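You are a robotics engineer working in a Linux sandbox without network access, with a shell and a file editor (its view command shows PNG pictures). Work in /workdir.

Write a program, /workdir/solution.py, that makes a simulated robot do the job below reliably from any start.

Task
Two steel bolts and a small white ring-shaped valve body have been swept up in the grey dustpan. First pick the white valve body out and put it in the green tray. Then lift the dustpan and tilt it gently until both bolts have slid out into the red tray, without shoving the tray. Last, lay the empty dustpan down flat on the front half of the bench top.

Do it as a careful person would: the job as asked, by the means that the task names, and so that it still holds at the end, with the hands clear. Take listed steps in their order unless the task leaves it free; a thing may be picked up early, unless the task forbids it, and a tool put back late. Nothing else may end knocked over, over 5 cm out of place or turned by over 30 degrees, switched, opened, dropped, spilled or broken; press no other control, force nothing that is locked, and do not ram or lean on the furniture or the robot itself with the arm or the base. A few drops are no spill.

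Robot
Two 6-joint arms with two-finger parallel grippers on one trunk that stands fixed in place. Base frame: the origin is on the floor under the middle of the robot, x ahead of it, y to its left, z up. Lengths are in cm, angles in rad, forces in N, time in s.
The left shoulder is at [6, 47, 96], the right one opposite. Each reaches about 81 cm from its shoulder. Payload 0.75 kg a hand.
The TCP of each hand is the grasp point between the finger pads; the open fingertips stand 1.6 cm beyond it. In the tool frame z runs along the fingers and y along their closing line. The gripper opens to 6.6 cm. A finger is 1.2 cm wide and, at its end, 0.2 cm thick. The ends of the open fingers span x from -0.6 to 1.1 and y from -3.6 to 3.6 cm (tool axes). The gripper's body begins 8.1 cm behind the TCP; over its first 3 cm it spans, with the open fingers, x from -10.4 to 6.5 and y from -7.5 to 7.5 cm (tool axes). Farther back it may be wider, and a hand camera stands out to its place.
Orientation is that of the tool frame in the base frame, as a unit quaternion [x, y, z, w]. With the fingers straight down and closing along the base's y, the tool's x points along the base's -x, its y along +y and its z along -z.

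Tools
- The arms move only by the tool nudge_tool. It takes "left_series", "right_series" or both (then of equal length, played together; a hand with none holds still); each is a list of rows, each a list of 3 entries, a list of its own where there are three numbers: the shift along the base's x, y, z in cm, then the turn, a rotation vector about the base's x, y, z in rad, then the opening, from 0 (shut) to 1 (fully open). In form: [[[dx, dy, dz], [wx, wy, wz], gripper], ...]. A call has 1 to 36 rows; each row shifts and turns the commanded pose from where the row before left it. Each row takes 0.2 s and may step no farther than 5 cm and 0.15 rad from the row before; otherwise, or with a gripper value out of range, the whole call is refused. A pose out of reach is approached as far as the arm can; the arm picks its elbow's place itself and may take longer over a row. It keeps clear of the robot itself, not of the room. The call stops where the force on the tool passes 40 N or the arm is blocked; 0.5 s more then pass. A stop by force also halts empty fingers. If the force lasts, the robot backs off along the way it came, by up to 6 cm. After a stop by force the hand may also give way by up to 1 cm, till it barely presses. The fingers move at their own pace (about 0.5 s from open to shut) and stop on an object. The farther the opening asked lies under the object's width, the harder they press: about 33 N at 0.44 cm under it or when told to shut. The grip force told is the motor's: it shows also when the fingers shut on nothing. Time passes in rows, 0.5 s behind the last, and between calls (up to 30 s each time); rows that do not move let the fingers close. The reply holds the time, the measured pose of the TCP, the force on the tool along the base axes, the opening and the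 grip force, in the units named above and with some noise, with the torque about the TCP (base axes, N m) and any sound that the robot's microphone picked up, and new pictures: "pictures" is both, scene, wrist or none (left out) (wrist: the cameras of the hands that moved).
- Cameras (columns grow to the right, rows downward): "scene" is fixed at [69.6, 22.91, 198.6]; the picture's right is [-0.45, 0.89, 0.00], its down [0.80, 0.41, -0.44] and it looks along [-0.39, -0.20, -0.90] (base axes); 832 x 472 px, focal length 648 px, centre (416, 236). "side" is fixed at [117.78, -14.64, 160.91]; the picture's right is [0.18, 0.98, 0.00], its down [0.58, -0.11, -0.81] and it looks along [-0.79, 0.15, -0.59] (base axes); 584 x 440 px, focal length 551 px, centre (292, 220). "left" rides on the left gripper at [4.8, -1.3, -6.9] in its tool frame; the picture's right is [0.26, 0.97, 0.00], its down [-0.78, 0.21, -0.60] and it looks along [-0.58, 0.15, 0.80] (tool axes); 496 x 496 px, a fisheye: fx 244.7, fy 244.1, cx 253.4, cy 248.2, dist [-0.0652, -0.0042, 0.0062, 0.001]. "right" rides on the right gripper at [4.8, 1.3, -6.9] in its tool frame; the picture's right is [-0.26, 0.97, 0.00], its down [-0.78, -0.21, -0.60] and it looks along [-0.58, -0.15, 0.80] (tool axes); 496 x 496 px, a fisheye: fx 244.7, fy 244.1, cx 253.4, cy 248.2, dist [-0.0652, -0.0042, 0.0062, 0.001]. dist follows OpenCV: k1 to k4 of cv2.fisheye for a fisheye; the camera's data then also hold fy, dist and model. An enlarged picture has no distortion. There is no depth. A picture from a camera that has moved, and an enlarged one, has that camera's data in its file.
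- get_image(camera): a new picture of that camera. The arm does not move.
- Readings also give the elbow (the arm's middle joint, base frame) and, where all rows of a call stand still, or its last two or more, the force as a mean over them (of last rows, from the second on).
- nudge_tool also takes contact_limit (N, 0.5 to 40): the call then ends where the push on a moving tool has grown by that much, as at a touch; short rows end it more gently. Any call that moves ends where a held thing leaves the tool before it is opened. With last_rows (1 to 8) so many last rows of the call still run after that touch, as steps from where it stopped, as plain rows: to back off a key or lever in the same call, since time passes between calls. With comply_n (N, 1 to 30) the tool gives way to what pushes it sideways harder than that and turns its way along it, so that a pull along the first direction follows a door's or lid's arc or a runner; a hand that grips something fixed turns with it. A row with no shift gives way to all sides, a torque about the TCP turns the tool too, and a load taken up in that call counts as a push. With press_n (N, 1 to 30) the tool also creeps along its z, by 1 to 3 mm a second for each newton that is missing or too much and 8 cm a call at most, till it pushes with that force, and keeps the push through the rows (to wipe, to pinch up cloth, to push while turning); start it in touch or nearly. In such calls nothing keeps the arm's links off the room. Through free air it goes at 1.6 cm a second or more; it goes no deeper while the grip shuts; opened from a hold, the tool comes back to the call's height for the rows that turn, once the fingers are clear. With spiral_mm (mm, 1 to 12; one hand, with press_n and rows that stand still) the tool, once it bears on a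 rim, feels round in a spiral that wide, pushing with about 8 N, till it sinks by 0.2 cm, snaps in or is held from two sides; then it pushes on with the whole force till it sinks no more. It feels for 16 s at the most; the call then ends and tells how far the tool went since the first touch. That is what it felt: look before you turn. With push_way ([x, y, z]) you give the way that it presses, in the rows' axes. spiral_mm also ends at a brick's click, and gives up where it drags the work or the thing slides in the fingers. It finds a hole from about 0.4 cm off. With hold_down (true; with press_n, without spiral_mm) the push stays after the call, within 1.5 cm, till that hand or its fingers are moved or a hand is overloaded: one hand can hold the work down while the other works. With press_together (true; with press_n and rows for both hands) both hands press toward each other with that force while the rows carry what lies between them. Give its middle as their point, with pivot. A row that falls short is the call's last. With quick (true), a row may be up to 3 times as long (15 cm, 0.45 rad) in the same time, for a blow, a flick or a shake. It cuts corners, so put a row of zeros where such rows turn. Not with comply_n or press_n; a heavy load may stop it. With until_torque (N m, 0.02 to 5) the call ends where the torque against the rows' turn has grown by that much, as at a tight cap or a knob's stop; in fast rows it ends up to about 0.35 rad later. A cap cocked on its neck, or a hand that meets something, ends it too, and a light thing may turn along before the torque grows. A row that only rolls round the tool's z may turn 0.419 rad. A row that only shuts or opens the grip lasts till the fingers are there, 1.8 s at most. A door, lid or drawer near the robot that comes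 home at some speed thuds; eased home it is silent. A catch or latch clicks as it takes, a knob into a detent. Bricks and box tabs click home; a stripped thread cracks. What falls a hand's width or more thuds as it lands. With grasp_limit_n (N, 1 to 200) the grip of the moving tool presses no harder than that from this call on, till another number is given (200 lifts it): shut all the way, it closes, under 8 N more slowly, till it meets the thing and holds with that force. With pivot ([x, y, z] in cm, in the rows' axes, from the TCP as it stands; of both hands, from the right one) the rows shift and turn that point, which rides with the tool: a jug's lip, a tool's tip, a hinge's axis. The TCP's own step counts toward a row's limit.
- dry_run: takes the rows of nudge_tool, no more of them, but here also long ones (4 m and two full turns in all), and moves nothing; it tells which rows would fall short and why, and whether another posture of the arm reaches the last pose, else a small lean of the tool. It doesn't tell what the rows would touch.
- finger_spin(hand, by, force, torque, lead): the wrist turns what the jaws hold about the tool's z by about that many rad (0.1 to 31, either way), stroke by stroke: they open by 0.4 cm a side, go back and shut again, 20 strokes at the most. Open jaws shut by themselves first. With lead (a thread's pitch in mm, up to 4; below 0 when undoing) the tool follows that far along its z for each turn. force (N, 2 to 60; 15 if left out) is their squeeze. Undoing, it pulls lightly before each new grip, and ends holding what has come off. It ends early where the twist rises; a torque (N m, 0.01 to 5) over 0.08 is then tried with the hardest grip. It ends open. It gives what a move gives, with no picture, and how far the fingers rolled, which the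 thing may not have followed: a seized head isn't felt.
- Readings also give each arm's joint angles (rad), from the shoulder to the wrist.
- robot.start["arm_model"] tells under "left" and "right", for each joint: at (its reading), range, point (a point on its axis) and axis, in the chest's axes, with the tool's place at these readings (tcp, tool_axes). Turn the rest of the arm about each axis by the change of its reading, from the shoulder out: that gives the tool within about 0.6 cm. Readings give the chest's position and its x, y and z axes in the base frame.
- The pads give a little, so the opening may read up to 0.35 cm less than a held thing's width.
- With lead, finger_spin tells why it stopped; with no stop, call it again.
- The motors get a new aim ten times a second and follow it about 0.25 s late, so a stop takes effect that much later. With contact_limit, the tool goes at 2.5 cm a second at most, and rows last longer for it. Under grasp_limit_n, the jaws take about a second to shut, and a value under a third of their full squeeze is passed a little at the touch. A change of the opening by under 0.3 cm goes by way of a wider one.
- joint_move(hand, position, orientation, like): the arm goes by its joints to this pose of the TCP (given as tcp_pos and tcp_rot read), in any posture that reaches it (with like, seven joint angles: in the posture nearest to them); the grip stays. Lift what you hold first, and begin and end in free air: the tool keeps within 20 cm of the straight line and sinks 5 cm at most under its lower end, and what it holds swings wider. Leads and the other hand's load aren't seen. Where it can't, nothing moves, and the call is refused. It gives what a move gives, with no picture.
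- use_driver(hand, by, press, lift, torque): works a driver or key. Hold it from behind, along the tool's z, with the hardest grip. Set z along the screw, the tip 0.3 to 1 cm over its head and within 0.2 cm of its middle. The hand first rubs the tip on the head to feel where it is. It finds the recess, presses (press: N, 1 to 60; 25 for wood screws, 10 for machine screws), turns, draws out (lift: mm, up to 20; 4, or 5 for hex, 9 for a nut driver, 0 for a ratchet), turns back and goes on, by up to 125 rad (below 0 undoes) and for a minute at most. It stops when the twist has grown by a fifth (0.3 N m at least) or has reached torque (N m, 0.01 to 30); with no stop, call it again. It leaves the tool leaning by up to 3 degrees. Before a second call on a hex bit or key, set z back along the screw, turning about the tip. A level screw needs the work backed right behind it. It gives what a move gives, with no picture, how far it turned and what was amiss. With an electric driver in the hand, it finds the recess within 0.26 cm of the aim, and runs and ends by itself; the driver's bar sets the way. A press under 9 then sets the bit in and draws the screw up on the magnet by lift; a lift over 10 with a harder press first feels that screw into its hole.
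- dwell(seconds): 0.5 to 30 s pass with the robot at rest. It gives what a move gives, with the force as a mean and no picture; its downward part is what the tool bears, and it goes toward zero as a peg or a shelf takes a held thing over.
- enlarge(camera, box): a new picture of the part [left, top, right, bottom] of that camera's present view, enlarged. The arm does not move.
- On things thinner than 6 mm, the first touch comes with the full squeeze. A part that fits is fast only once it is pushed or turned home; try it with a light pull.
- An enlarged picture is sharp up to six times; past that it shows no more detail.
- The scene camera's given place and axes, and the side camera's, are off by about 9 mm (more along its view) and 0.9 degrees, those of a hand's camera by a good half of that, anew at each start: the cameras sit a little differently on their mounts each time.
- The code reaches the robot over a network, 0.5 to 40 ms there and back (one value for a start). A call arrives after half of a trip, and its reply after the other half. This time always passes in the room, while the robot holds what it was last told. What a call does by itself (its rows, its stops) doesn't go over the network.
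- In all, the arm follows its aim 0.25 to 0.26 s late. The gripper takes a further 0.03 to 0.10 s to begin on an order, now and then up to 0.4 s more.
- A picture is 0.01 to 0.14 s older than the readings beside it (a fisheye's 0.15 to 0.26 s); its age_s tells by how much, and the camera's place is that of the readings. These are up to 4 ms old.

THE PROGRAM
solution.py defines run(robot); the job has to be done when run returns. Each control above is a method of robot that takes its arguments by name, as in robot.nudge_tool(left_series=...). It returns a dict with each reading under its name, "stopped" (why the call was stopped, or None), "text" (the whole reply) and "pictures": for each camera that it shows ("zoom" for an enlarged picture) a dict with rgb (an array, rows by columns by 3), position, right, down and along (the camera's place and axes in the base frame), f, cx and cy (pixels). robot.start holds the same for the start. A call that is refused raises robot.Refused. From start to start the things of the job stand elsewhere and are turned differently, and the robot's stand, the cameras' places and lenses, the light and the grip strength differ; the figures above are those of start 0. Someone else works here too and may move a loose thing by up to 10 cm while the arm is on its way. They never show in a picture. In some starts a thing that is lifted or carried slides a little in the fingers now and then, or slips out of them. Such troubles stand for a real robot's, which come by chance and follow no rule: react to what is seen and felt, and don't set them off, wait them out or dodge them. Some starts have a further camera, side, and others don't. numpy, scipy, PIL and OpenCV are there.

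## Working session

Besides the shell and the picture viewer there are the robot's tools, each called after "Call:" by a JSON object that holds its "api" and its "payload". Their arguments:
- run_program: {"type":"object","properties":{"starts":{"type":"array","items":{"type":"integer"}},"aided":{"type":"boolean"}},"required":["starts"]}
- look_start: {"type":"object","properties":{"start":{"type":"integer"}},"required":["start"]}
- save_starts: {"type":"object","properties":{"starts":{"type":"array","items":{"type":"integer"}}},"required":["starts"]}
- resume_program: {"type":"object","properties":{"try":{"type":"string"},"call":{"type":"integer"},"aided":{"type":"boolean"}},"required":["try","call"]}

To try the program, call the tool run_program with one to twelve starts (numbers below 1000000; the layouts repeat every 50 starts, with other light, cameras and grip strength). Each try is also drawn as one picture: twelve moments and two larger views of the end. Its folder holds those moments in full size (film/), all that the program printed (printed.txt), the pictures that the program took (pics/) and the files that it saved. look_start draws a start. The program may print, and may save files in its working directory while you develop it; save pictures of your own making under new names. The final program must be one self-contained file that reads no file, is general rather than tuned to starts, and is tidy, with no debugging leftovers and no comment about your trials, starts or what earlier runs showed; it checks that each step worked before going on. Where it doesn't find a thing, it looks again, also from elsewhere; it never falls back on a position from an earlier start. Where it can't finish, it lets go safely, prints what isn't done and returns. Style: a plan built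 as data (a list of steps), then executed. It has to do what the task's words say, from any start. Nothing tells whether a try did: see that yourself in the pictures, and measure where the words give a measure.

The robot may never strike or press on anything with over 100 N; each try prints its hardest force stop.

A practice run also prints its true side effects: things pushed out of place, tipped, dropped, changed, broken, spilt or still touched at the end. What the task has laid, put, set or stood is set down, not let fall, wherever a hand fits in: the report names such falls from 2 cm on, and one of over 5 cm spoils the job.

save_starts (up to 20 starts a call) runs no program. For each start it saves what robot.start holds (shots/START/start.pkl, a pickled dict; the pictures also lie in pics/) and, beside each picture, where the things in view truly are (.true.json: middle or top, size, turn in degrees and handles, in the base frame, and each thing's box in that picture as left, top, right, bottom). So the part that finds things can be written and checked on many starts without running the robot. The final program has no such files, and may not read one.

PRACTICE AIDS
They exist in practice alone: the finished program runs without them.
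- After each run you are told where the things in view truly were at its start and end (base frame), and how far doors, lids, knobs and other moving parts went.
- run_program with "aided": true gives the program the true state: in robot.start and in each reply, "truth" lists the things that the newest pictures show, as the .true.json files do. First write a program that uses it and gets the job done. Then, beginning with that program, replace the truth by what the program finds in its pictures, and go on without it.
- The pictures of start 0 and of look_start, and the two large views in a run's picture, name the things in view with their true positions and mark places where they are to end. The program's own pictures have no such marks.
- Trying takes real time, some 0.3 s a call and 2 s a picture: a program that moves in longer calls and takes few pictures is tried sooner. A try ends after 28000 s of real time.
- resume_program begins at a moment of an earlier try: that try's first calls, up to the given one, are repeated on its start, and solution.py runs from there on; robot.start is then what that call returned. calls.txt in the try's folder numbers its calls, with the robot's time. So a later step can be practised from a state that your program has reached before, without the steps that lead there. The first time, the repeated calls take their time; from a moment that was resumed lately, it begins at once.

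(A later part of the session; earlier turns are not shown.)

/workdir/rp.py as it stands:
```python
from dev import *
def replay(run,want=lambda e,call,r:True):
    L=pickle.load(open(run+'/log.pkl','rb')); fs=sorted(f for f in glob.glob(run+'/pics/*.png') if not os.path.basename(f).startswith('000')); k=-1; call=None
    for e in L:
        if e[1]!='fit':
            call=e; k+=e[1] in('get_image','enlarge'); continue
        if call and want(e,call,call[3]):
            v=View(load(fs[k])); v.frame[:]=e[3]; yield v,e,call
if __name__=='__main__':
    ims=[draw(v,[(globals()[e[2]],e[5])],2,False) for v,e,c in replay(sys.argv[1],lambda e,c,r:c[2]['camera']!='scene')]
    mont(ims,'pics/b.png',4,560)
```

```bash
cd /workdir && cat pr.sh; cat devwrap.py; sh pr.sh runs/027_start619 170 | head -220
```

```text
R=${1:-$(ls -d /workdir/runs/* | tail -1)}; grep -v "^$" $R/printed.txt | sed 's/ T \[[^]]*\]//; s/  \[\]$//' | cut -c1-${2:-175}


# ==== dev
import pickle as _pk, time as _tm
np.set_printoptions(precision=2,suppress=True,linewidth=220)
_LOG=[]; _TR={}
def _ps(T): return '%s%s'%(T[:3,3],Rotation.from_matrix(T[:3,:3]).as_euler('ZYX',degrees=True).round(1))
class _R:
    def __init__(s,r): s._r=r; s.start=r.start; s.Refused=r.Refused; s.n=0
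    def __getattr__(s,name):
        def call(**kw):
            r=getattr(s._r,name)(**kw); s.n+=1
            _LOG.append((s.n,name,kw,{k:v for k,v in r.items() if k!='pictures'}))
            h=kw.get('hand') or ('left' if 'left_series' in kw else 'right' if 'right_series' in kw else None)
            if h:
                d=np.sum([x[0] for x in kw[h+'_series']],0) if name=='nudge_tool' else ''
                print('  #%d t%.0f'%(s.n,r['t']),name[:5],h[0],d,'->',np.array(r[h+'_tcp_pos']),'F',np.round(r[h+'_contact_force']),'w',r[h+'_grip_width'],r['stopped'] or '',*[(k,v) for k,v in r.items() if 'sound' in k or 'heard' in k or 'reach' in k])
            else:
                print('  #%d'%s.n,name,kw['camera'],' | '.join('%s %s y%d t%d z%s'%(t['name'][:5],t['centre'],t['yaw'],t['tilt'],t['foot_top_z'][0]) for t in r.get('truth',[]) if t['name'] in('dustpan','bolt','valve body','scrap tray','passed tray') and _new(t)))
            return r
        return call
def _new(t):
    k=(t['name'],tuple(t['centre']),t['yaw']); n=k not in _TR; _TR[k]=1; return n
_fit=Edges.fit
GREEN,RED=TRAYS['green'],TRAYS['red']
def _fit2(s,guess,spread,*a,**k):
    T,sh=_fit(s,guess,spread,*a,**k); nm=[n for n,v in globals().items() if v is s.shape and (not v.colour or s.view.fisheye is not None)]
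    if nm: print('     fit',nm[0],_ps(T),'d',T[:3,3]-guess[:3,3],(turn_vector(T[:3,:3]@guess[:3,:3].T)/DEG).round(1),'share %.2f'%sh); _LOG.append((0,'fit',nm[0],s.view.frame.copy(),guess,T,sh))
    return T,sh
Edges.fit=_fit2
def _wrap(name,fmt):
    f=globals()[name]
    def g(*a,**k):
        r=f(*a,**k); print('    ',name,fmt(r,*a)); return r
    globals()[name]=g
_wrap('find_tray',lambda r,*a:(a[0],None if r is None else _ps(r)))
_wrap('count_in_tray',lambda r,*a:r)
_wrap('things_in_pan',lambda r,*a:(round(len(r)*.04,1),r.min(0)[:2],r.max(0)[:2]) if len(r) else 0)
_wrap('choose_pinch',lambda r,arm,v,o,*a:(r[:3,2],r[:3,1],round(arm.posture(r)[1],1),round(hand_clearance(r,PINCH_OPENING,o),2)))
_mv=Arm.move
def _mv2(s,goal,*a,**k):
    _mv(s,goal,*a,**k); print('       miss',s.pose[:3,3]-goal[:3,3])
Arm.move=_mv2
_wrap('choose_handle_grip',lambda r,*a:round(np.arcsin(r[1,2])/DEG))
_wrap('choose_resting_place',lambda r,f,*a:within(f,r[:3,3]))
def _act(f):
    def act(job): print('==',f.__name__); f(job)
    return act
PLAN=[s._replace(actions=[_act(f) for f in s.actions]) for s in PLAN]; LETTING_GO=[_act(f) for f in LETTING_GO]
_run=run
def run(robot):
    t0=_tm.process_time()
    try: _run(_R(robot))
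    except Exception:
        import traceback; print(traceback.format_exc())
    finally:
        _pk.dump(_LOG,open('log.pkl','wb')); print('cpu %.0f'%(_tm.process_time()-t0)); print('\n'*3000)
     fit FINGERS [ 0.24  0.33 -0.13][ 0.1 -0.  -0.1] d [ 0.24  0.33 -0.13] [-0.1 -0.   0.1] share 1.00
     fit FINGERS [ 0.64 -0.35 -1.44][ 0. -0.  0.] d [ 0.64 -0.35 -1.44] [ 0. -0.  0.] share 0.98
== survey
  #1 t3 joint l  -> [ 23.53  60.26 116.61] F [10.  5. 10.] w 6.59 
  #2 t5 joint r  -> [ 23.32 -60.07 116.66] F [ 8. -5. 10.] w 6.59 
  #3 get_image scene 
     fit PAN [41.27 -2.82 88.  ][-0.3  0.   0. ] d [ 3.27 -2.82  0.  ] [ 0.   0.  -0.3] share 0.84
  #4 enlarge scene 
     fit PAN [41.33 -2.7  88.13][-0.3  1.4  1.4] d [0.06 0.12 0.13] [ 1.4  1.4 -0.1] share 0.95
  #5 get_image scene 
     fit PAN [41.27 -2.76 88.  ][-0.4  0.   0. ] d [-0.06 -0.05  0.  ] [ 0.  0. -0.] share 0.91
  #6 enlarge scene 
     fit PAN [41.33 -2.7  88.01][-0.3  0.   0. ] d [0.06 0.05 0.01] [0. 0. 0.] share 0.94
     things_in_pan (9.8, array([ 7. , -5.5]), array([9.6, 9.3]))
     find_tray ('red', '[ 46.76 -40.45  88.  ][155.   0.   0.]')
     find_tray ('green', '[48.06 23.72 88.  ][101.5   0.    0. ]')
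== pick_valve
  #7 enlarge scene 
     fit VALVE [49.65  5.24 89.55][0. 0. 0.] d [-2.51  8.    0.  ] [0. 0. 0.] share 1.00
     choose_pinch (array([ 0.09, -0.42, -0.9 ]), array([0.98, 0.2 , 0.  ]), np.float64(55.0), np.float64(1.31))
  #8 t19 joint l  -> [ 46.67  12.42 110.24] F [-20.  15. -13.] w 6.59 
  #9 t21 nudge l [ 1.71 -1.48 -7.83] -> [ 48.27  10.8  102.99] F [ 6. -4.  8.] w 6.59 
       miss [-0.21 -0.07  0.19]
  #10 get_image left 
     fit PAN [44.1  -5.47 87.35][0.5 2.3 1.4] d [ 2.77 -2.77 -0.65] [1.4 2.3 0.8] share 0.86
     choose_pinch (array([ 0.17, -0.5 , -0.85]), array([0.95, 0.33, 0.  ]), np.float64(57.4), np.float64(0.72))
  #11 t24 nudge l [0. 0. 0.] -> [ 48.3   10.76 102.68] F [-9.  6. -1.] w 4.81 
  #12 t28 nudge l [ 3.62 -7.66 -6.54] -> [51.75  3.38 95.73] F [-12.  11.   1.] w 4.81 
       miss [-0.01  0.17 -0.06]
  #13 get_image left 
     fit VALVE [49.6   5.3  89.52][0. 0. 0.] d [-0.05  0.06 -0.03] [0. 0. 0.] share 0.90
  #14 t32 nudge l [ 0.69 -0.69 -2.97] -> [52.47  2.73 92.53] F [-22.  19.  -2.] w 4.81 
       miss [ 0.03  0.04 -0.23]
  #15 get_image left 
     fit VALVE [49.68  5.23 89.52][0. 0. 0.] d [ 0.03 -0.01 -0.03] [0. 0. 0.] share 0.85
  #16 t36 nudge l [ 0.05 -0.1  -2.16] -> [52.66  2.5  91.03] F [ 3. -2.  6.] w 4.81 
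       miss [-0.03  0.    0.29]
  #17 t37 nudge l [ 0.04 -0.01 -0.08] -> [52.66  2.46 90.62] F [ 8. -6.  5.] w 4.81 
       miss [-0.03 -0.04 -0.12]
  #18 t39 nudge l [0. 0. 0.] -> [52.69  2.41 90.46] F [ 15. -10.   7.] w 2.66 
  #19 t42 nudge l [-0.77  0.62  9.02] -> [52.02  2.87 96.87] F [ 20. -16.   0.] w 2.66 
       miss [ 0.41 -0.4   0.11]
== check_valve_held
== set_valve_down
  #20 enlarge scene 
     find_tray ('green', '[48.12 23.76 88.  ][101.6   0.    0. ]')
  #21 t48 nudge l [-1.12 17.92 -0.58] -> [50.74 20.39 97.82] F [ 16. -14.   0.] w 2.66 
       miss [-0.3  -0.29  1.16]
  #22 t49 nudge l [ 0.35  0.25 -2.88] -> [50.95 20.91 96.75] F [ 1. -3.  6.] w 2.66 
       miss [-0.09  0.23  0.09]
  #23 get_image left 
     fit GREEN [49.47 23.7  88.25][102.8  -1.   -0.8] d [ 1.35 -0.06  0.25] [ 1.2 -0.5  1.3] share 0.45
  #24 enlarge scene 
     find_tray ('green', '[48.13 23.72 88.  ][101.4   0.    0. ]')
  #25 t53 nudge l [ 0.3  -0.45  0.24] -> [51.19 20.72 96.57] F [-10.  10.  -0.] w 2.66 
       miss [ 0.14  0.09 -0.09]
  #26 get_image left 
     fit GREEN [48.11 23.39 88.2 ][102.9  -0.6  -0.7] d [-0.02 -0.33  0.2 ] [ 0.7 -0.6  1.4] share 0.53
  #27 t58 nudge l [-0.47 -0.35 -6.34] -> [50.95 20.35 90.68] F [ 3. -3.  7.] w 2.66 
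       miss [0.02 0.15 0.11]
== release_valve
  #28 t59 nudge l [0. 0. 0.] -> [50.91 20.4  90.7 ] F [-6.  5. -2.] w 4.74 
  #29 t62 nudge l [ 0.35 -0.29 10.02] -> [51.25 20.06 98.19] F [-1.  2. -9.] w 4.74 
       miss [ 0.34 -0.34 -0.54]
  #30 t64 nudge l [ 0.39 -0.33 10.63] -> [ 51.69  19.61 110.86] F [-19.  17. -14.] w 4.74 
       miss [ 0.44 -0.45  0.13]
  #31 t66 joint l  -> [ 23.46  60.3  116.66] F [8. 5. 8.] w 4.74 
== check_valve_in_tray
  #32 enlarge scene 
     find_tray ('green', '[48.12 23.75 88.  ][101.5   0.    0. ]')
     count_in_tray 1
== take_pan
  #33 get_image scene 
     fit PAN [41.26 -2.76 88.  ][-0.4  0.   0. ] d [-0.06 -0.05  0.  ] [ 0.   0.  -0.1] share 0.94
  #34 enlarge scene 
     fit PAN [41.33 -2.7  88.03][-0.3  0.   0. ] d [0.06 0.05 0.03] [0. 0. 0.] share 0.97
     things_in_pan (5.5, array([ 7.8, -5.5]), array([8.6, 5.7]))
     find_tray ('red', '[ 46.76 -40.45  88.  ][155.   0.   0.]')
     find_tray ('green', '[48.06 23.71 88.  ][101.6   0.    0. ]')
     choose_handle_grip 12
  #35 t76 joint r  -> [ 26.84 -10.36 110.86] F [-2.  3.  6.] w 6.59 
  #36 enlarge scene 
     fit PAN [41.33 -2.7  88.02][-0.3  0.   0. ] d [-0.   -0.    0.02] [ 0.  0. -0.] share 0.96
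  #37 t80 nudge r [ -0.13   0.23 -16.64] -> [26.7  -9.98 94.16] F [-0.  4.  5.] w 6.59 
       miss [-0.01  0.19 -0.03]
  #38 get_image right 
     fit PAN [40.73 -7.51 89.01][-1.5 -6.5 -3.6] d [-0.6  -4.81  1.01] [-3.7 -6.4 -1.4] share 0.55
  #39 t83 nudge r [0. 0. 0.] -> [ 26.66 -10.04  94.07] F [ 1. -4.  5.] w 5.22 
  #40 enlarge scene 
     fit PAN [41.33 -2.7  88.02][-0.3  0.   0. ] d [-0.   -0.    0.02] [0. 0. 0.] share 0.97
  #41 t86 nudge r [ 3.76 -0.01 -0.81] -> [ 30.14 -10.2   92.93] F [ -2. -11.   7.] w 5.22 
       miss [-0.27  0.1  -0.11]
  #42 get_image right 
     fit PAN [41.47 -2.57 83.67][-0.9  3.9 -0.6] d [ 0.14  0.14 -4.33] [-0.5  3.9 -0.6] share 0.42
  #43 t90 nudge r [ 0.28 -0.05  1.2 ] -> [ 30.52 -10.25  93.12] F [ -0.   3. -10.] w 5.22 
       miss [0.11 0.05 0.08]
  #44 get_image right 
     fit PAN [42.08 -3.34 86.91][-1.6 -1.6  0.1] d [ 0.75 -0.64 -1.09] [ 0.1 -1.6 -1.3] share 0.47
  #45 t93 nudge r [-0.13 -0.18 -0.21] -> [ 30.53 -10.25  93.17] F [ 1.  6. -9.] w 5.22 
       miss [0.12 0.05 0.13]
  #46 get_image right 
     fit PAN [42.09 -3.01 86.87][-2.  -4.3 -0.2] d [ 0.76 -0.31 -1.13] [-0.3 -4.3 -1.7] share 0.50
  #47 t96 nudge r [-0.14 -0.17 -0.32] -> [ 30.37 -10.28  93.09] F [ 3.  8. -7.] w 5.22 
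       miss [-0.04  0.02  0.05]
  #48 get_image right 
     fit PAN [41.27 -3.05 83.84][-1.1  4.5 -0. ] d [-0.06 -0.35 -4.16] [ 0.   4.5 -0.7] share 0.49
Could not pour both bolts into the red tray: the handle is not where it was
== lay_pan_down
== put_things_back
== release_valve
== release_pan
  #49 t101 nudge r [-3.02 -3.98  0.28] -> [ 27.38 -14.27  93.29] F [  2.  12. -12.] w 5.22 
       miss [ 0.03 -0.01  0.  ]
  #50 t104 nudge r [-5.05 -3.96  0.8 ] -> [ 22.35 -18.19  94.45] F [  1.  10. -12.] w 5.22 
       miss [0.02 0.04 0.36]
  #51 t105 nudge r [-0.01  0.07  4.25] -> [ 22.26 -18.4   98.69] F [ 0.  4. -9.] w 5.22 
       miss [-0.09 -0.21  0.04]
  #52 t108 nudge r [-0.03  0.19 12.11] -> [ 22.17 -17.98 110.52] F [-1. -0. -9.] w 5.22 
       miss [-0.09  0.42 -0.13]
  #53 t111 joint r  -> [ 23.26 -60.15 116.23] F [ 1. -0. -7.] w 5.22 
== take_pan
  #54 get_image scene 
     fit PAN [41.27 -2.76 88.  ][-0.4  0.   0. ] d [-0.06 -0.06  0.  ] [ 0.  0. -0.] share 0.94
  #55 enlarge scene 
     fit PAN [41.33 -2.7  88.03][-0.3  0.   0. ] d [0.06 0.06 0.03] [0. 0. 0.] share 0.96
     things_in_pan (5.5, array([ 7.8, -5.5]), array([8.6, 5.7]))
     find_tray ('red', '[ 46.76 -40.46  88.  ][155.   0.   0.]')
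     find_tray ('green', '[48.06 23.71 88.  ][101.6   0.    0. ]')
     choose_handle_grip 12
  #56 t118 nudge r [0. 0. 0.] -> [ 23.26 -60.14 116.39] F [ 3. -4. -2.] w 6.59 
  #57 t122 joint r  -> [ 26.8  -10.31 110.83] F [0. 2. 6.] w 6.59 
  #58 enlarge scene 
     fit PAN [41.33 -2.7  88.02][-0.3  0.   0. ] d [ 0.   -0.    0.02] [ 0.  0. -0.] share 0.97
  #59 t125 nudge r [ -0.09   0.16 -16.63] -> [ 26.72 -10.02  94.17] F [2. 3. 4.] w 6.59 
       miss [ 0.01  0.15 -0.02]
  #60 get_image right 
     fit PAN [42.13 -7.77 84.4 ][-5.4 -0.4 -4. ] d [ 0.81 -5.07 -3.6 ] [-4.1 -0.2 -5.1] share 0.70
  #61 t128 nudge r [0. 0. 0.] -> [ 26.69 -10.07  94.15] F [2. 0. 5.] w 5.22 
  #62 enlarge scene 
     fit PAN [41.33 -2.7  88.02][-0.3  0.   0. ] d [0.   0.   0.02] [ 0.  0. -0.] share 0.97
  #63 t132 nudge r [ 5.53  1.08 -3.96] -> [31.98 -9.37 89.95] F [ -4. -11.   6.] w 5.22 
       miss [-0.23 -0.14 -0.01]
  #64 get_image right 
     fit PAN [41.19 -2.16 86.36][ 0.3 -2.7 -0.2] d [-0.14  0.54 -1.64] [-0.2 -2.7  0.6] share 0.47
  #65 t135 nudge r [0.23 0.14 0.01] -> [32.15 -9.08 89.92] F [ -3. -10.   6.] w 5.22 
       miss [-0.06  0.15 -0.04]
  #66 get_image right 
     fit PAN [41.29 -2.14 86.31][ 0.3 -2.4 -0.3] d [-0.04  0.56 -1.69] [-0.3 -2.4  0.6] share 0.45
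  #67 t138 nudge r [ 0.03 -0.34  0.87] -> [32.19 -9.22 89.85] F [-0. 10. -8.] w 5.22 
       miss [-0.02  0.01 -0.11]
  #68 get_image right 
     fit PAN [41.33 -2.1  86.32][ 0.1 -2.7 -0.3] d [ 0.    0.6  -1.68] [-0.3 -2.7  0.4] share 0.45
  #69 t141 nudge r [0.02 0.   0.25] -> [32.4  -9.29 89.98] F [  0.  13. -11.] w 5.22 
       miss [ 0.19 -0.06  0.02]
  #70 get_image right 
     fit PAN [41.46 -2.14 86.31][ 0.3 -2.  -0.1] d [ 0.13  0.56 -1.69] [-0.1 -2.   0.7] share 0.48
Could not pour both bolts into the red tray: the handle is not where it was
== lay_pan_down
== put_things_back
== release_valve
== release_pan
  #71 t146 nudge r [-3.02 -3.98  0.2 ] -> [ 29.46 -13.16  90.32] F [  3.  10. -10.] w 5.22 
       miss [0.08 0.11 0.14]
  #72 t149 nudge r [-5.1  -4.09  0.66] -> [ 24.43 -17.2   91.43] F [  2.  11. -11.] w 5.22 
       miss [0.07 0.05 0.45]
  #73 t150 nudge r [0.   0.   4.14] -> [ 24.34 -17.1   95.72] F [ 0. 10. -9.] w 5.22 
       miss [-0.09  0.1   0.15]
  #74 t153 nudge r [-0.01  0.24 12.06] -> [ 24.22 -16.92 107.5 ] F [ 3. -0. -8.] w 5.22 
       miss [-0.12  0.18 -0.07]
  #75 t156 joint r  -> [ 23.29 -60.23 116.16] F [  1.   1. -10.] w 5.22 
== take_pan
  #76 get_image scene 
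     fit PAN [41.27 -2.76 88.  ][-0.4  0.   0. ] d [-0.06 -0.06  0.  ] [ 0.  0. -0.] share 0.95
  #77 enlarge scene 
     fit PAN [41.33 -2.7  88.03][-0.3  0.   0. ] d [0.06 0.06 0.03] [0. 0. 0.] share 0.96
     things_in_pan (5.5, array([ 7.8, -5.5]), array([8.6, 5.7]))
     find_tray ('red', '[ 46.76 -40.45  88.  ][154.9   0.    0. ]')
     find_tray ('green', '[48.06 23.7  88.  ][101.6   0.    0. ]')
     choose_handle_grip 12
  #78 t163 nudge r [0. 0. 0.] -> [ 23.31 -60.16 116.36] F [ 0. -1. -8.] w 6.59 
  #79 t166 joint r  -> [ 26.83 -10.34 110.82] F [-1.  2.  5.] w 6.59 
  #80 enlarge scene 
     fit PAN [41.33 -2.7  88.02][-0.3  0.   0. ] d [ 0.   -0.    0.02] [ 0.  0. -0.] share 0.97
  #81 t169 nudge r [ -0.12   0.2  -16.61] -> [ 26.72 -10.09  94.15] F [ 1. -3.  6.] w 6.59 
       miss [ 0.01  0.08 -0.04]
  #82 get_image right 
     fit PAN [42.22 -8.06 84.38][-4.6  2.2 -3.8] d [ 0.89 -5.36 -3.62] [-3.7  2.3 -4.2] share 0.63
  #83 t172 nudge r [0. 0. 0.] -> [ 26.71 -10.1   94.12] F [-0. -3.  3.] w 5.22 
  #84 enlarge scene 
     fit PAN [41.33 -2.7  88.02][-0.3  0.   0. ] d [0.   0.   0.02] [ 0.  0. -0.] share 0.97
  #85 t176 nudge r [ 6.09  0.5  -3.32] -> [32.54 -9.79 90.67] F [ -4. -11.   6.] w 5.22 
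       miss [-0.25  0.04  0.09]
  #86 get_image right 
     fit PAN [43.14 -3.57 87.07][-1.1  0.2  0.1] d [ 1.81 -0.87 -0.93] [ 0.1  0.1 -0.8] share 0.60
  #87 t179 nudge r [ 2.05 -0.76 -0.99] -> [ 34.61 -10.46  89.77] F [-3. -8.  6.] w 5.22 
       miss [0.02 0.09 0.09]
  #88 get_image right 
     fit PAN [43.11 -2.97 86.71][-2.2 -3.3 -0.5] d [ 1.78 -0.26 -1.29] [-0.6 -3.3 -1.9] share 0.53
  #89 t183 nudge r [ 1.24  0.08 -1.99] -> [ 35.82 -10.44  87.54] F [ -4. -10.   8.] w 5.22 
       miss [-0.03 -0.06 -0.24]
  #90 get_image right 
     fit PAN [41.19 -3.37 89.5 ][-0.7 -4.1  0. ] d [-0.14 -0.67  1.5 ] [-0.  -4.1 -0.4] share 0.51
  #91 t186 nudge r [-0.48 -0.79  0.81] -> [ 35.6  -10.91  88.64] F [2. 4. 4.] w 5.22 
       miss [0.19 0.08 0.03]
  #92 t187 nudge r [-0.17 -0.01  1.25] -> [ 35.34 -11.27  88.56] F [  3.  10. -12.] w 5.22 
       miss [-0.07 -0.28 -0.05]
  #93 get_image right 
     fit PAN [41.78 -3.3  87.8 ][ 0.1 -5.2  0. ] d [ 0.45 -0.6  -0.2 ] [ 0.  -5.2  0.4] share 0.57
Could not pour both bolts into the red tray: the handle is not where it was
== lay_pan_down
== put_things_back
== release_valve
== release_pan
  #94 t192 nudge r [-3.02 -3.98  0.2 ] -> [ 32.31 -15.04  88.97] F [  4.   9. -12.] w 5.22 
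       miss [-0.01  0.21  0.21]
  #95 t195 nudge r [-5.01 -4.19  0.59] -> [ 28.9  -19.72  90.31] F [ 6. -1.  2.] w 5.22 stopped in row 12 (right hand): the force on the tool passed its limit at 40 N (th
Could not let go: the right arm stopped in row 12 (right hand): the force on the tool passed its limit at 40 N (the readings are from after the stop) (hand on the robot's
== take_pan
  #96 t197 nudge r [ 0.02  0.19 15.06] -> [ 28.7  -19.21 104.51] F [ -1.  -1. -10.] w 5.22 
       miss [-0.2   0.51 -0.61]
```

```bash
cd /workdir && sh pr.sh runs/027_start619 330 | sed -n 218,290p; ls runs/027_start619 runs/027_start619/pics | head -120; cat t10.py
```

```text
== take_pan
  #96 t197 nudge r [ 0.02  0.19 15.06] -> [ 28.7  -19.21 104.51] F [ -1.  -1. -10.] w 5.22 
       miss [-0.2   0.51 -0.61]
  #97 t200 joint r  -> [ 23.24 -60.18 116.23] F [  1.   1. -10.] w 5.22 
  #98 get_image scene 
     fit PAN [41.92 -2.6  88.  ][-1.1  0.   0. ] d [0.59 0.1  0.  ] [ 0.   0.  -0.8] share 0.96
  #99 enlarge scene 
     fit PAN [41.99 -2.54 88.01][-1.  -0.   0.1] d [0.07 0.07 0.01] [ 0.1 -0.   0. ] share 0.96
     things_in_pan (5.8, array([ 7.8, -5.7]), array([8.6, 5.7]))
     find_tray ('red', '[ 46.76 -40.45  88.  ][155.   0.   0.]')
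     find_tray ('green', '[48.06 23.71 88.  ][101.6   0.    0. ]')
     choose_handle_grip 12
  #100 t208 nudge r [0. 0. 0.] -> [ 23.22 -60.12 116.43] F [ 2.  0. -5.] w 6.59 
  #101 t211 joint r  -> [ 27.43  -9.96 110.83] F [-1.  2.  6.] w 6.59 
  #102 enlarge scene 
     fit PAN [41.99 -2.55 88.06][-1.   0.1 -0. ] d [ 0.   -0.01  0.06] [-0.   0.1 -0. ] share 0.96
  #103 t215 nudge r [ -0.15   0.15 -16.63] -> [27.13 -9.69 94.2 ] F [1. 3. 5.] w 6.59 
       miss [-0.15  0.14  0.01]
  #104 get_image right 
     fit PAN [47.51 -9.41 87.97][-1.5  0.5 -3.5] d [ 5.52 -6.88 -0.03] [-3.5  0.6 -0.4] share 0.74
  #105 t218 nudge r [0. 0. 0.] -> [27.11 -9.74 94.09] F [0. 1. 6.] w 5.22 
  #106 enlarge scene 
     fit PAN [41.99 -2.55 88.06][-1.   0.1 -0. ] d [ 0.   -0.01  0.06] [-0.   0.1 -0. ] share 0.96
  #107 t222 nudge r [10.88 -2.26 -0.23] -> [ 37.9  -12.32  93.66] F [ -6. -10.   6.] w 5.22 
       miss [-0.03 -0.05  0.06]
  #108 get_image right 
     fit PAN [42.09 -2.86 87.82][-3.9 -0.7 -0.4] d [ 0.1  -0.32 -0.18] [-0.5 -0.6 -2.8] share 0.75
  #109 t227 nudge r [ 2.97  4.2  -0.52] -> [40.75 -8.02 93.08] F [ -7. -12.   5.] w 5.22 
       miss [-0.12  0.1  -0.06]
  #110 enlarge scene 
     fit PAN [41.99 -2.54 88.04][-1.   0.1 -0. ] d [ 0.   -0.01  0.04] [-0.   0.1 -0. ] share 0.91
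  #111 t229 nudge r [0. 0. 0.] -> [40.8  -8.08 92.6 ] F [ -2. -10.   2.] w 2.18 
  #112 t231 nudge r [-1.57 -0.14  1.21] -> [39.54 -8.04 92.44] F [  6.  12. -12.] w 2.18 
       miss [ 0.24  0.01 -0.16]
  #113 t234 nudge r [-0.41  0.08  7.42] -> [39.04 -8.   99.1 ] F [ -0.  -1. -14.] w 2.26 
       miss [-0.06  0.05 -0.61]
  #114 enlarge scene 
     fit PAN [40.33 -2.77 94.91][-0.   0.5 -3.1] d [-0.11 -0.22  0.08] [-2.   3.1  1. ] share 0.94
     things_in_pan (6.0, array([ 7.8, -5.7]), array([8.6, 5.9]))
     find_tray ('red', '[ 46.85 -40.36  88.  ][155.   0.   0.]')
== pour_bolts
  #115 t238 nudge r [-0.22 -0.23 -1.46] -> [38.91 -8.1  99.8 ] F [3. 2. 3.] w 2.26 
       miss [0.09 0.13 0.51]
  #116 enlarge scene 
     fit PAN [40.4  -2.47 95.93][ 0.2 -2.4  0.9] d [-0.04  0.12 -0.02] [-0.   0.4  0.3] share 0.94
     things_in_pan (6.0, array([ 7.6, -5.7]), array([8.4, 5.7]))
     find_tray ('red', '[ 46.86 -40.36  88.  ][155.1   0.    0. ]')
  #117 t243 nudge r [-4.67 -7.41  1.3 ] -> [ 34.27 -15.2  100.25] F [  5.  13. -10.] w 2.26 
       miss [-0.01  0.21  0.63]
  #118 t245 nudge r [ 0.03 -0.11 -1.69] -> [ 34.19 -15.55  99.87] F [1. 2. 3.] w 2.26 
       miss [-0.09 -0.14  0.25]
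  #119 enlarge scene 
     fit PAN [ 35.9  -10.88  95.91][-8.8 -2.9  1.8] d [ 0.39  0.14 -0.1 ] [ 0.7 -0.5  0.3] share 0.94
     things_in_pan (5.4, array([ 7.6, -5.9]), array([8.4, 5.7]))
     find_tray ('red', '[ 46.86 -40.36  88.  ][155.1   0.    0. ]')
  #120 t250 nudge r [-4.78 -7.29  0.8 ] -> [ 29.48 -22.58  99.77] F [  4.  12. -11.] w 2.26 
       miss [0.05 0.17 0.13]
  #121 enlarge scene 
     fit PAN [ 31.2  -19.    95.59][-17.5  -2.5   1.5] d [ 0.35  0.03 -0.18] [ 0.7 -0.1 -0.1] share 0.97
     things_in_pan (5.5, array([ 7.6, -5.9]), array([8.4, 5.5]))
     find_tray ('red', '[ 46.86 -40.37  88.  ][155.   0.   0.]')
  #122 t255 nudge r [-5.15 -7.3  -0.2 ] -> [ 24.21 -29.79 100.24] F [  2.  11. -12.] w 2.26 
       miss [-0.12  0.09  0.67]
  #123 t256 nudge r [ 0.11 -0.02 -1.09] -> [ 24.25 -29.94  99.72] F [-2.  4.  3.] w 2.26 
       miss [-0.08 -0.06  0.15]
  #124 enlarge scene 
     fit PAN [ 25.85 -27.6   95.39][-27.2  -2.9   1.1] d [ 0.42  0.05 -0.25] [ 0.8 -0.   0.1] share 0.95
     things_in_pan (5.6, array([ 7.6, -5.7]), array([8.4, 5.3]))
     find_tray ('red', '[ 46.86 -40.38  88.  ][155.1   0.    0. ]')
  #125 t261 nudge r [ 0.63 -0.05  3.93] -> [ 24.9  -30.25 103.06] F [  0.  -0. -13.] w 2.26 
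       miss [ 0.01 -0.06 -0.03]
  #126 enlarge scene 
     fit PAN [ 25.87 -27.83  98.25][-27.4   5.6  -0.4] d [ 0.17 -0.24  0.81] [-0.3 -1.3 -0.8] share 0.93
runs/027_start619:
calls.txt
film
film.png
log.pkl
pics
printed.txt
solution.py

runs/027_start619/pics:
000_left.json
000_left.png
000_right.json
000_right.png
000_scene.json
000_scene.png
000_side.json
000_side.png
003_scene.json
003_scene.png
004_zoom.json
004_zoom.png
005_scene.json
005_scene.png
006_zoom.json
006_zoom.png
007_zoom.json
007_zoom.png
012_left.json
012_left.png
016_left.json
016_left.png
018_left.json
018_left.png
025_zoom.json
025_zoom.png
029_left.json
029_left.png
030_zoom.json
030_zoom.png
033_left.json
033_left.png
041_zoom.json
041_zoom.png
042_scene.json
042_scene.png
043_zoom.json
043_zoom.png
046_zoom.json
046_zoom.png
048_right.json
048_right.png
051_zoom.json
051_zoom.png
053_right.json
053_right.png
056_right.json
056_right.png
058_right.json
058_right.png
061_right.json
061_right.png
069_scene.json
069_scene.png
070_zoom.json
070_zoom.png
074_zoom.json
074_zoom.png
077_right.json
077_right.png
079_zoom.json
079_zoom.png
081_right.json
081_right.png
084_right.json
084_right.png
086_right.json
086_right.png
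088_right.json
088_right.png
096_scene.json
096_scene.png
097_zoom.json
097_zoom.png
101_zoom.json
101_zoom.png
103_right.json
103_right.png
105_zoom.json
105_zoom.png
108_right.json
108_right.png
110_right.json
110_right.png
112_right.json
112_right.png
116_right.json
116_right.png
122_scene.json
122_scene.png
123_zoom.json
123_zoom.png
127_zoom.json
127_zoom.png
129_right.json
129_right.png
131_zoom.json
131_zoom.png
134_right.json
134_right.png
136_zoom.json
136_zoom.png
141_zoom.json
141_zoom.png
143_zoom.json
143_zoom.png
146_zoom.json
146_zoom.png
149_zoom.json
149_zoom.png
from rp import *
ims=[]
for run in sys.argv[1:]:
    l=[(v,e) for v,e,c in replay(run,lambda e,c,r:c[2]['camera']=='right' and e[2]=='PAN')]
    for v,e in l[:2]:
        im=draw(v,[(PAN,e[5]),(PAN,e[4])][:1+(v is l[1][0])],2,False)[:850,250:800].copy(); cv2.putText(im,run[5:]+' %.2f'%e[6],(10,40),0,1.,(0,0,255),2); ims.append(im)
mont(ims,'pics/b.png',4,600)
```

```bash
cd /workdir && cat src/a_geom.py src/b_shapes.py src/c_view.py
```

```text
"""Take the valve body out of the dustpan, pour the bolts into the red tray, lay the pan down.

Things are found by fitting their known outlines to the edges in a picture. The scene
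camera gives their places and follows the carried pan; the hand cameras guide the grasps.
Lengths are in cm, angles in rad, poses are 4x4 matrices in the base frame.
"""
import itertools
from collections import namedtuple
from functools import partial

import cv2
import numpy as np
from scipy import ndimage, optimize
from scipy.spatial import ConvexHull
from scipy.spatial.transform import Rotation

DEG = np.pi / 180
X, Y, Z = np.eye(3)
EITHER = ORIGIN = np.zeros(3)


# ---------------------------------------------------------------- geometry

def turn(vector):
    return Rotation.from_rotvec(vector).as_matrix()


def turn_vector(matrix):
    return Rotation.from_matrix(matrix).as_rotvec()


def pose(position=(0, 0, 0), rotation=np.eye(3)):
    result = np.eye(4)
    result[:3, :3], result[:3, 3] = rotation, position
    return result


def place(frame, points):
    """Points given in a frame, in the frame's parent."""
    return np.asarray(points, float) @ frame[:3, :3].T + frame[:3, 3]


def within(frame, points):
    """Points given in a frame's parent, in the frame."""
    return (np.asarray(points, float) - frame[:3, 3]) @ frame[:3, :3]


def shifted(frame, shift):
    return pose(frame[:3, 3] + shift, frame[:3, :3])


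def at_height(frame, height):
    return shifted(frame, (height - frame[2, 3]) * Z)


def anchored(rotation, point, at):
    """The pose with this rotation that puts its own `point` at `at`."""
    return pose(np.asarray(at) - rotation @ point, rotation)


def between(first, last, share, pivot=ORIGIN):
    """The pose part of the way from first to last, with the pivot on a straight line."""
    rotation = turn(share * turn_vector(last[:3, :3] @ first[:3, :3].T)) @ first[:3, :3]
    return anchored(rotation, pivot, (1 - share) * place(first, pivot) + share * place(last, pivot))


def apart(first, last):
    """Distance and angle between two poses."""
    return (np.linalg.norm(last[:3, 3] - first[:3, 3]),
            np.linalg.norm(turn_vector(last[:3, :3] @ first[:3, :3].T)))


def heading(frame):
    return np.arctan2(frame[1, 0], frame[0, 0])


def tilt(frame):
    return np.arccos(np.clip(frame[2, 2], -1, 1))


def laid_flat(frame, height):
    return at_height(pose(frame[:3, 3], turn(heading(frame) * Z)), height)


def unit(vectors):
    return vectors / (np.linalg.norm(vectors, axis=-1, keepdims=True) + 1e-12)


def box(xs, ys, zs):
    return np.array(list(itertools.product(xs, ys, zs)), float)


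def ring(radius, height, count):
    angles = np.arange(count) * 2 * np.pi / count
    return np.c_[radius * np.cos(angles), radius * np.sin(angles), np.full(count, height)]


# ---------------------------------------------------------------- shapes of the things

class Shape:
    """Points along the edges that a thing shows in a picture.

    A line is (start, end, way to its lighter side, normal, normal) and shows to an eye
    that both normals face. solids are convex, given by their corners, and hide lines.
    With a colour the edges are sought in that tint, otherwise in the lightness.
    """

    def __init__(self, lines, solids=(), colour=None, contrast=0.012):
        self.colour, self.contrast = colour, contrast
        self.solids = [np.unique(ConvexHull(corners).equations.round(6), axis=0) for corners in solids]
        rows = []
        for a, b, *sides in np.array(lines, float):
            count = max(1, round(np.linalg.norm(b - a) / 0.15))
            rows += [(a + (b - a) * (k + 0.5) / count, unit(b - a), *sides) for k in range(count)]
        self.samples = np.array(rows)

    def seen_from(self, eye):
        """Place, direction and lighter side of the edge points that show from there."""
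        normals = self.samples[:, 3:]
        grazing = 0.2 * normals.prod(1).sum(1).clip(0)  # lines on a face vanish when it is seen edge-on
        samples = self.samples[(unit(eye - self.samples[:, :1]) * normals).sum(2).min(1) > grazing]
        rays = unit(eye - samples[:, 0])
        shown = np.ones(len(samples), bool)
        for faces in self.solids:
            slope = rays @ faces[:, :3].T + 1e-9
            cross = -(samples[:, 0] @ faces[:, :3].T + faces[:, 3] + 0.02) / slope
            enter = np.where(slope < 0, cross, 0).max(1).clip(0)
            shown &= np.where(slope > 0, cross, np.inf).min(1) <= enter
        return samples[shown].transpose(1, 0, 2)[:3]


def line(start, end, light=EITHER, face=Z):
    """A line on a face with this normal."""
    return start, end, light, face, face


def outline(corners, lighter=False):
    """The lines that may form the outline of a convex solid, which may be known to be lighter."""
    hull = ConvexHull(corners)
    return [(*corners[np.delete(face, k)], -(one + other) if lighter else EITHER, one, -other)
            for face, one, neighbours in zip(hull.simplices, hull.equations[:, :3], hull.neighbors)
            for k, other in enumerate(hull.equations[neighbours, :3]) if one @ other < 0.99999]


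def both_sides(parts):
    """These lines or solids, and their mirror images in the plane y = 0."""
    return [np.array(part, float) * (1, side, 1) for part in parts for side in (1, -1)]


BENCH_Z = 88.0
BENCH_FRONT = np.array([38, 0, BENCH_Z])  # about the middle of what both arms reach

# The pan's frame lies under the middle of its back wall, with x toward the lip.
PAN_LENGTH, PAN_HALF, PAN_WALL, PAN_FLOOR, LIP_START = 21.67, 12.3, 4.78, 0.4, 17.09
LIP = np.array([PAN_LENGTH, 0, 0])
PAN_BOX = box((0, PAN_LENGTH), (-PAN_HALF, PAN_HALF), (0, PAN_WALL))
HANDLE = np.array([(x, width * c, height + thickness * s) for c, s, _ in ring(1, 0, 12)
                   for x, height, width, thickness in [(0.4, 4.13, 0.92, 0.78), (-3.0, 4.53, 1.15, 0.92),
                                                       (-6.2, 4.86, 1.18, 1.06), (-9.0, 5.07, 1.13, 1.12),
                                                       (-11.9, 5.23, 1.0, 0.68), (-12.6, 5.27, 0.1, 0.08)]])
HANDLE_GRIP = np.array([-6.5, 0, 4.9])

# A finger in the tool frame, with y from its pad: four corners at the tip and four at the root.
FINGER = np.vstack([box((-0.1, 0.95), (-0.1, 0.45), [1.7]), box((-2.0, 2.2), (0, 3.5), [-5])])
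HAND_CAMERA, HAND_BODY = box((3.3, 6.2), (-3, 3), (-8.1, -6.7)), box((-10.4, 6.5), (-7.5, 7.5), (-14, -8.1))
HAND_PARTS = [ConvexHull(corners).equations for corners in (FINGER, HAND_CAMERA, HAND_BODY)]

VALVE_RADIUS, VALVE_BORE, VALVE_HEIGHT = 1.32, 0.85, 2.3
TRAY_BOXES = {"red": box((-8.65, 8.65), (-6.65, 6.65), (0, 4.5)), "green": box((-8.6, 8.6), (-5.6, 5.6), (0, 4.0))}
TRAY_FLANGES = {"red": 0.7 * X, "green": 0.7 * Y}
TRAY_FLOOR = 0.3
VALVE_AREAS, BOLT_AREAS = (3, 12), (0.5, 5.3)  # the least and most cm2 that one of them covers from above
CELL = 0.2  # spacing of the grids on which floors are searched


def pan_shape():
    inner = PAN_HALF - 0.3
    rim = [(0.3, PAN_WALL), (5.13, PAN_WALL), (20.8, 0.28)]
    lines = [line((LIP_START, 0, 0.5), (LIP_START, inner, 0.5), -X),
             line((PAN_LENGTH, 0, 0.04), (PAN_LENGTH, inner, 0.04), X),
             line((0.25, 0, PAN_WALL), (0.25, inner, PAN_WALL), -X),
             line((-0.05, 0, PAN_WALL), (-0.05, inner, PAN_WALL), X + Z, -X),
             line((0, 0, 0), (0, inner, 0), face=-X),
             line((0, PAN_HALF, 0), (20.8, PAN_HALF, 0), face=Y),
             line((0, PAN_HALF, 0), (0, PAN_HALF, PAN_WALL), face=-X)]
    for (x0, z0), (x1, z1) in zip(rim, rim[1:]):
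        lines += [line((x0, inner, z0), (x1, inner, z1), Y), line((x0, PAN_HALF, z0), (x1, PAN_HALF, z1), Z - Y, Y)]
    for side in (-1, 1):
        rib, teeth = 9.03 + 0.25 * side, np.arange(2, 9) * 1.254 + 0.15 * side
        lines.append(line((2.65, rib, PAN_FLOOR), (11.05, rib, PAN_FLOOR), side * Y))
        lines += [line((0.5, y, PAN_WALL), (1.3, y, PAN_WALL), -side * Y) for y in teeth]
    side_wall = [(x, y, z) for x, top in rim for y in (12.05, 12.15) for z in (0, top)]
    back_wall = box((0.1, 0.2), (-inner, inner), (0, PAN_WALL))
    return Shape(outline(HANDLE) + both_sides(lines), [HANDLE, back_wall, *both_sides([side_wall])])


def valve_shape():
    """The white ring of the valve body's upper end, about the body's middle."""
    lines = []
    for radius, light in ((VALVE_BORE, 1), (VALVE_RADIUS, -1)):
        corners = ring(radius, VALVE_HEIGHT / 2, 28)
        lines += [line(a, b, (a + b) * (light, light, 0)) for a, b in zip(corners, np.roll(corners, 1, 0))]
    return Shape(lines)


def fingers_shape():
    """The ends of the open fingers in the tool frame, as the hand's camera sees them."""
    return Shape(both_sides([line((-0.03, 3.28, 1.6), (0.86, 3.28, 1.6), Z, X),
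                             line((-0.03, 3.28, 1.6), (-1.12, 3.57, -1.4), -X, X),
                             line((0.86, 3.65, 1.6), (1.42, 4.67, -1.0), X + Y, X)]), contrast=0.03)


def tray_corners(colour):
    """The outer corners of a tray, which has flanges on two sides of its rim."""
    corners = TRAY_BOXES[colour]
    return corners + np.sign(corners * corners[:, 2:]) * TRAY_FLANGES[colour]


PAN, VALVE, FINGERS = pan_shape(), valve_shape(), fingers_shape()
TRAYS = {colour: Shape(outline(tray_corners(colour), lighter=True), colour=colour, contrast=0.03)
         for colour in TRAY_BOXES}


# ---------------------------------------------------------------- pictures

class View:
    """A picture with its camera; `correction` moves the camera from its given pose."""

    def __init__(self, picture, correction=np.eye(4)):
        self.rgb = np.asarray(picture["rgb"], np.float32)
        axes = np.array([picture["right"], picture["down"], picture["along"]]).T
        self.frame = correction @ pose(picture["position"], axes)
        self.eye = self.frame[:3, 3]
        self.focal = np.array([picture["f"], picture.get("fy", picture["f"])])
        self.centre = np.array([picture["cx"], picture["cy"]])
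        self.fisheye = picture["dist"] if picture.get("model") == "fisheye" else None
        self.size = np.array(self.rgb.shape[1::-1])
        self.hidden = np.zeros(self.rgb.shape[:2], bool)

    def radius(self, angle):
        """How far from the picture's centre, in focal lengths, a ray at this angle shows."""
        return np.tan(angle) if self.fisheye is None else angle * np.polyval([*self.fisheye[::-1], 1], angle ** 2)

    def pixels(self, points):
        local = within(self.frame, points)
        aside = np.hypot(local[..., :1], local[..., 1:2]) + 1e-12
        return local[..., :2] / aside * self.radius(np.arctan2(aside, local[..., 2:])) * self.focal + self.centre

    def point(self, pixels, height):
        """Where the rays of these pixels reach that height."""
        flat, table = (pixels - self.centre) / self.focal, np.linspace(0, 1.4, 300)
        angle = np.interp(np.linalg.norm(flat, axis=-1, keepdims=True), self.radius(table), table)
        rays = np.tan(angle) * unit(flat) @ self.frame[:3, :2].T + self.frame[:3, 2]
        return self.eye + rays * (height - self.eye[2]) / rays[..., 2:]

    def sample(self, image, points):
        """The image's values at a grid of points in the room."""
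        grid = self.pixels(points).astype(np.float32)
        return cv2.remap(image, grid, None, cv2.INTER_LINEAR, borderMode=cv2.BORDER_REPLICATE)

    def covered(self, points):
        """Mask of the pixels covered by the convex solid with these corners."""
        mask = np.zeros(self.rgb.shape[:2], np.uint8)
        return cv2.fillConvexPoly(mask, cv2.convexHull(self.pixels(points).round().astype(np.int32)), 1) > 0

    def lightness(self):
        return np.log(self.rgb.max(2) + 20)

    def tint(self, colour):
        """How far red or green stands out over the other two channels, without the camera's colour cast."""
        exposed = self.rgb[self.rgb.max(2) < 250] + 1
        pale = exposed[exposed.min(1) >= np.percentile(exposed.min(1), 60)]
        rgb = (self.rgb * np.median(pale.max(1, keepdims=True) / pale, 0).clip(1, 1.4)).clip(0, 255)
        own = {"red": 0, "green": 1}[colour]
        return ((rgb[..., own] - np.delete(rgb, own, 2).max(2)) / (rgb.max(2) + 30)).clip(0)


def grid(xs, ys, height):
    """Points of a level grid: x along the rows' index, y along the columns'."""
    return np.stack(np.broadcast_arrays(xs[:, None], ys[None, :], height), -1)


class Edges:
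    """Fits a shape to the edges in a view."""

    WAYS = 16

    def __init__(self, view, shape):
        self.view, self.shape = view, shape
        image = view.tint(shape.colour).clip(0, 0.42) if shape.colour else view.lightness()
        smooth = cv2.GaussianBlur(image, (0, 0), 1.0)
        self.slopes = [cv2.Sobel(smooth, cv2.CV_32F, *axis) / 8 for axis in ((1, 0), (0, 1))]
        self.weakest = max(shape.contrast, 3.0 * float(np.percentile(np.hypot(*self.slopes), 40)))
        scaled = [(slope * 4000).astype(np.int16) for slope in self.slopes]
        edge = cv2.Canny(*scaled, 2800 * self.weakest, 5600 * self.weakest, L2gradient=True) > 0
        way = np.arctan2(self.slopes[1], self.slopes[0])
        signed = np.array([
            cv2.distanceTransform(np.uint8(~edge | (np.cos(way - angle) < 0.92)), cv2.DIST_L2, 3)
            for angle in np.arange(self.WAYS) * 2 * np.pi / self.WAYS])
        half = self.WAYS // 2
        self.distance = np.concatenate([signed, np.minimum(signed[:half], signed[half:])])
        self.distance[:, view.hidden] = np.inf

    def spread_out(self, frame):
        """The edge points that show with the shape in this pose, evenly spaced in the picture."""
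        samples = self.shape.seen_from(within(frame, self.view.eye))
        (pixels,), (normals,) = self.project(samples, frame[None, :3, :3], frame[None, :3, 3])
        _, kept = np.unique(np.c_[pixels // 6, normals.round()], axis=0, return_index=True)
        return samples[:, np.sort(kept)[::1 + len(kept) // 600]]

    def project(self, samples, rotations, positions):
        """Pixels and normals (toward the lighter side) of edge points, for many poses."""
        points, along, light = (part @ rotations.transpose(0, 2, 1) for part in samples)
        points = points + positions[:, None]
        pixels = self.view.pixels(points)
        tangent = unit(self.view.pixels(points + 0.01 * along) - pixels)
        side = np.where((np.cross(points - self.view.eye, along) * light).sum(-1) < 0, -1, 1)
        return pixels, np.stack([-tangent[..., 1], tangent[..., 0]], -1) * side[..., None]

    def gaps(self, samples, rotations, positions):
        """Pixels from each edge point to the nearest picture edge that runs the same way."""
        pixels, normals = self.project(samples, rotations, positions)
        way = np.rint(np.arctan2(normals[..., 1], normals[..., 0]) * self.WAYS / (2 * np.pi)).astype(int)
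        layer = np.where(samples[2].any(1), way % self.WAYS, self.WAYS + way % (self.WAYS // 2))
        whole = np.rint(pixels).astype(int)
        inside = whole.clip(0, self.view.size - 1)
        return np.where((whole == inside).all(-1), self.distance[layer, inside[..., 1], inside[..., 0]], np.inf)

    def fit(self, guess, spread, pivot=ORIGIN, tries=1500):
        """Pose of the shape near the guess, and the share of its edges found there.

        spread is how far the guess may be off: three shifts and three turns about the
        shape's point `pivot`, along the base's axes.
        """
        spread, hinge = np.asarray(spread, float), place(guess, pivot)

        def poses(steps):
            rotations = turn(steps[:, 3:] * spread[3:]) @ guess[:3, :3]
            return rotations, hinge + steps[:, :3] * spread[:3] - rotations @ pivot

        def single(step):
            rotations, positions = poses(step[None])
            return pose(positions[0], rotations[0])

        results = []
        for step in self.search(self.spread_out(guess), poses, tries):
            for reach in (5, 3, 2, 2):
                samples = self.spread_out(single(step))
                step = self.polish(samples, poses, step, reach)
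            gaps = self.gaps(samples, *poses(step[None]))[0]
            share = (gaps < 1.5).sum() / max(np.isfinite(gaps).sum(), 0.7 * len(gaps))
            results.append((share - 0.002 * step @ step, share, single(step)))
        _, share, best = max(results, key=lambda result: result[0])
        return best, share

    def rates(self, samples, poses, step):
        """Pixels and normals of the edge points, and how fast each part of the step moves them that way."""
        pixels, normals = self.project(samples, *poses(step + np.vstack([np.zeros(6), 0.01 * np.eye(6)])))
        return pixels[0], normals[0], ((pixels[1:] - pixels[0]) * normals[0]).sum(-1).T / 0.01

    def search(self, samples, poses, tries):
        """A few different promising steps from the guess, by random search that narrows down."""
        random = np.random.default_rng(0)
        *_, rate = self.rates(samples, poses, np.zeros(6))
        stiffness, free = rate.T @ rate / len(rate), rate.any(0)
        telling = np.cumsum(1 + (rate @ np.linalg.inv(stiffness + np.eye(6)) * rate).sum(1))
        samples = samples[:, np.searchsorted(telling, np.linspace(0, telling[-1], 100))]
        steps = np.vstack([np.zeros(6), random.normal(size=(tries, 6)) * free])
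        widest = np.clip(np.sqrt(stiffness.max()) / 2, 4, 20)
        for reach, keep in zip(np.geomspace(widest, 3, 8), (40, 30, 24, 18, 12, 8, 5, 3)):
            rotations, positions = poses(steps)
            gaps = self.gaps(samples, rotations, positions)
            cost = np.where(np.isfinite(gaps), np.minimum(gaps / reach, 1), 0.6).mean(1) + 0.003 * (steps ** 2).sum(1)
            order = np.argsort(cost)[:300]
            spots, _ = self.project(samples[:, ::8], rotations[order], positions[order])
            kept = []
            while len(order) and len(kept) < keep:
                kept.append(steps[order[0]])
                other = np.linalg.norm(spots - spots[0], axis=-1).mean(1) > 0.7 * reach
                order, spots = order[other], spots[other]
            scatter = np.linalg.inv(stiffness / (0.3 * reach) ** 2 + 4 * np.eye(6))
            jitter = random.multivariate_normal(np.zeros(6), scatter, tries // 4) * free
            steps = np.vstack([kept, np.resize(kept, jitter.shape) + jitter])
        return kept

    def polish(self, samples, poses, step, reach):
        """One least-squares step that draws the edge points onto the picture's edges nearby."""
        pixels, normal, rate = self.rates(samples, poses, step)
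        offsets = np.arange(-reach, reach + 0.1, 0.25)
        probe = pixels[:, None] + offsets[:, None] * normal[:, None]
        across = sum(ndimage.map_coordinates(slope, [probe[..., 1], probe[..., 0]], order=1) * normal[:, [axis]]
                     for axis, slope in enumerate(self.slopes))
        across = ndimage.gaussian_filter1d(np.where(samples[2].any(1)[:, None], across, abs(across)), 2)
        peak = (across * np.exp(-0.5 * (offsets / reach) ** 2)
                * (across >= ndimage.maximum_filter1d(across, 3, mode="constant", cval=np.inf)))
        found = peak.max(1) > 0.6 * self.weakest
        miss, rate = offsets[peak.argmax(1)][found], rate[found]
        change = np.zeros(6)
        for _ in range(5):
            weight = 0.5 / (1 + ((miss - rate @ change) / (0.4 * reach)) ** 2)
            change = np.linalg.solve(rate.T * weight @ rate + np.eye(6), rate.T * weight @ miss - step)
        return step + change
```

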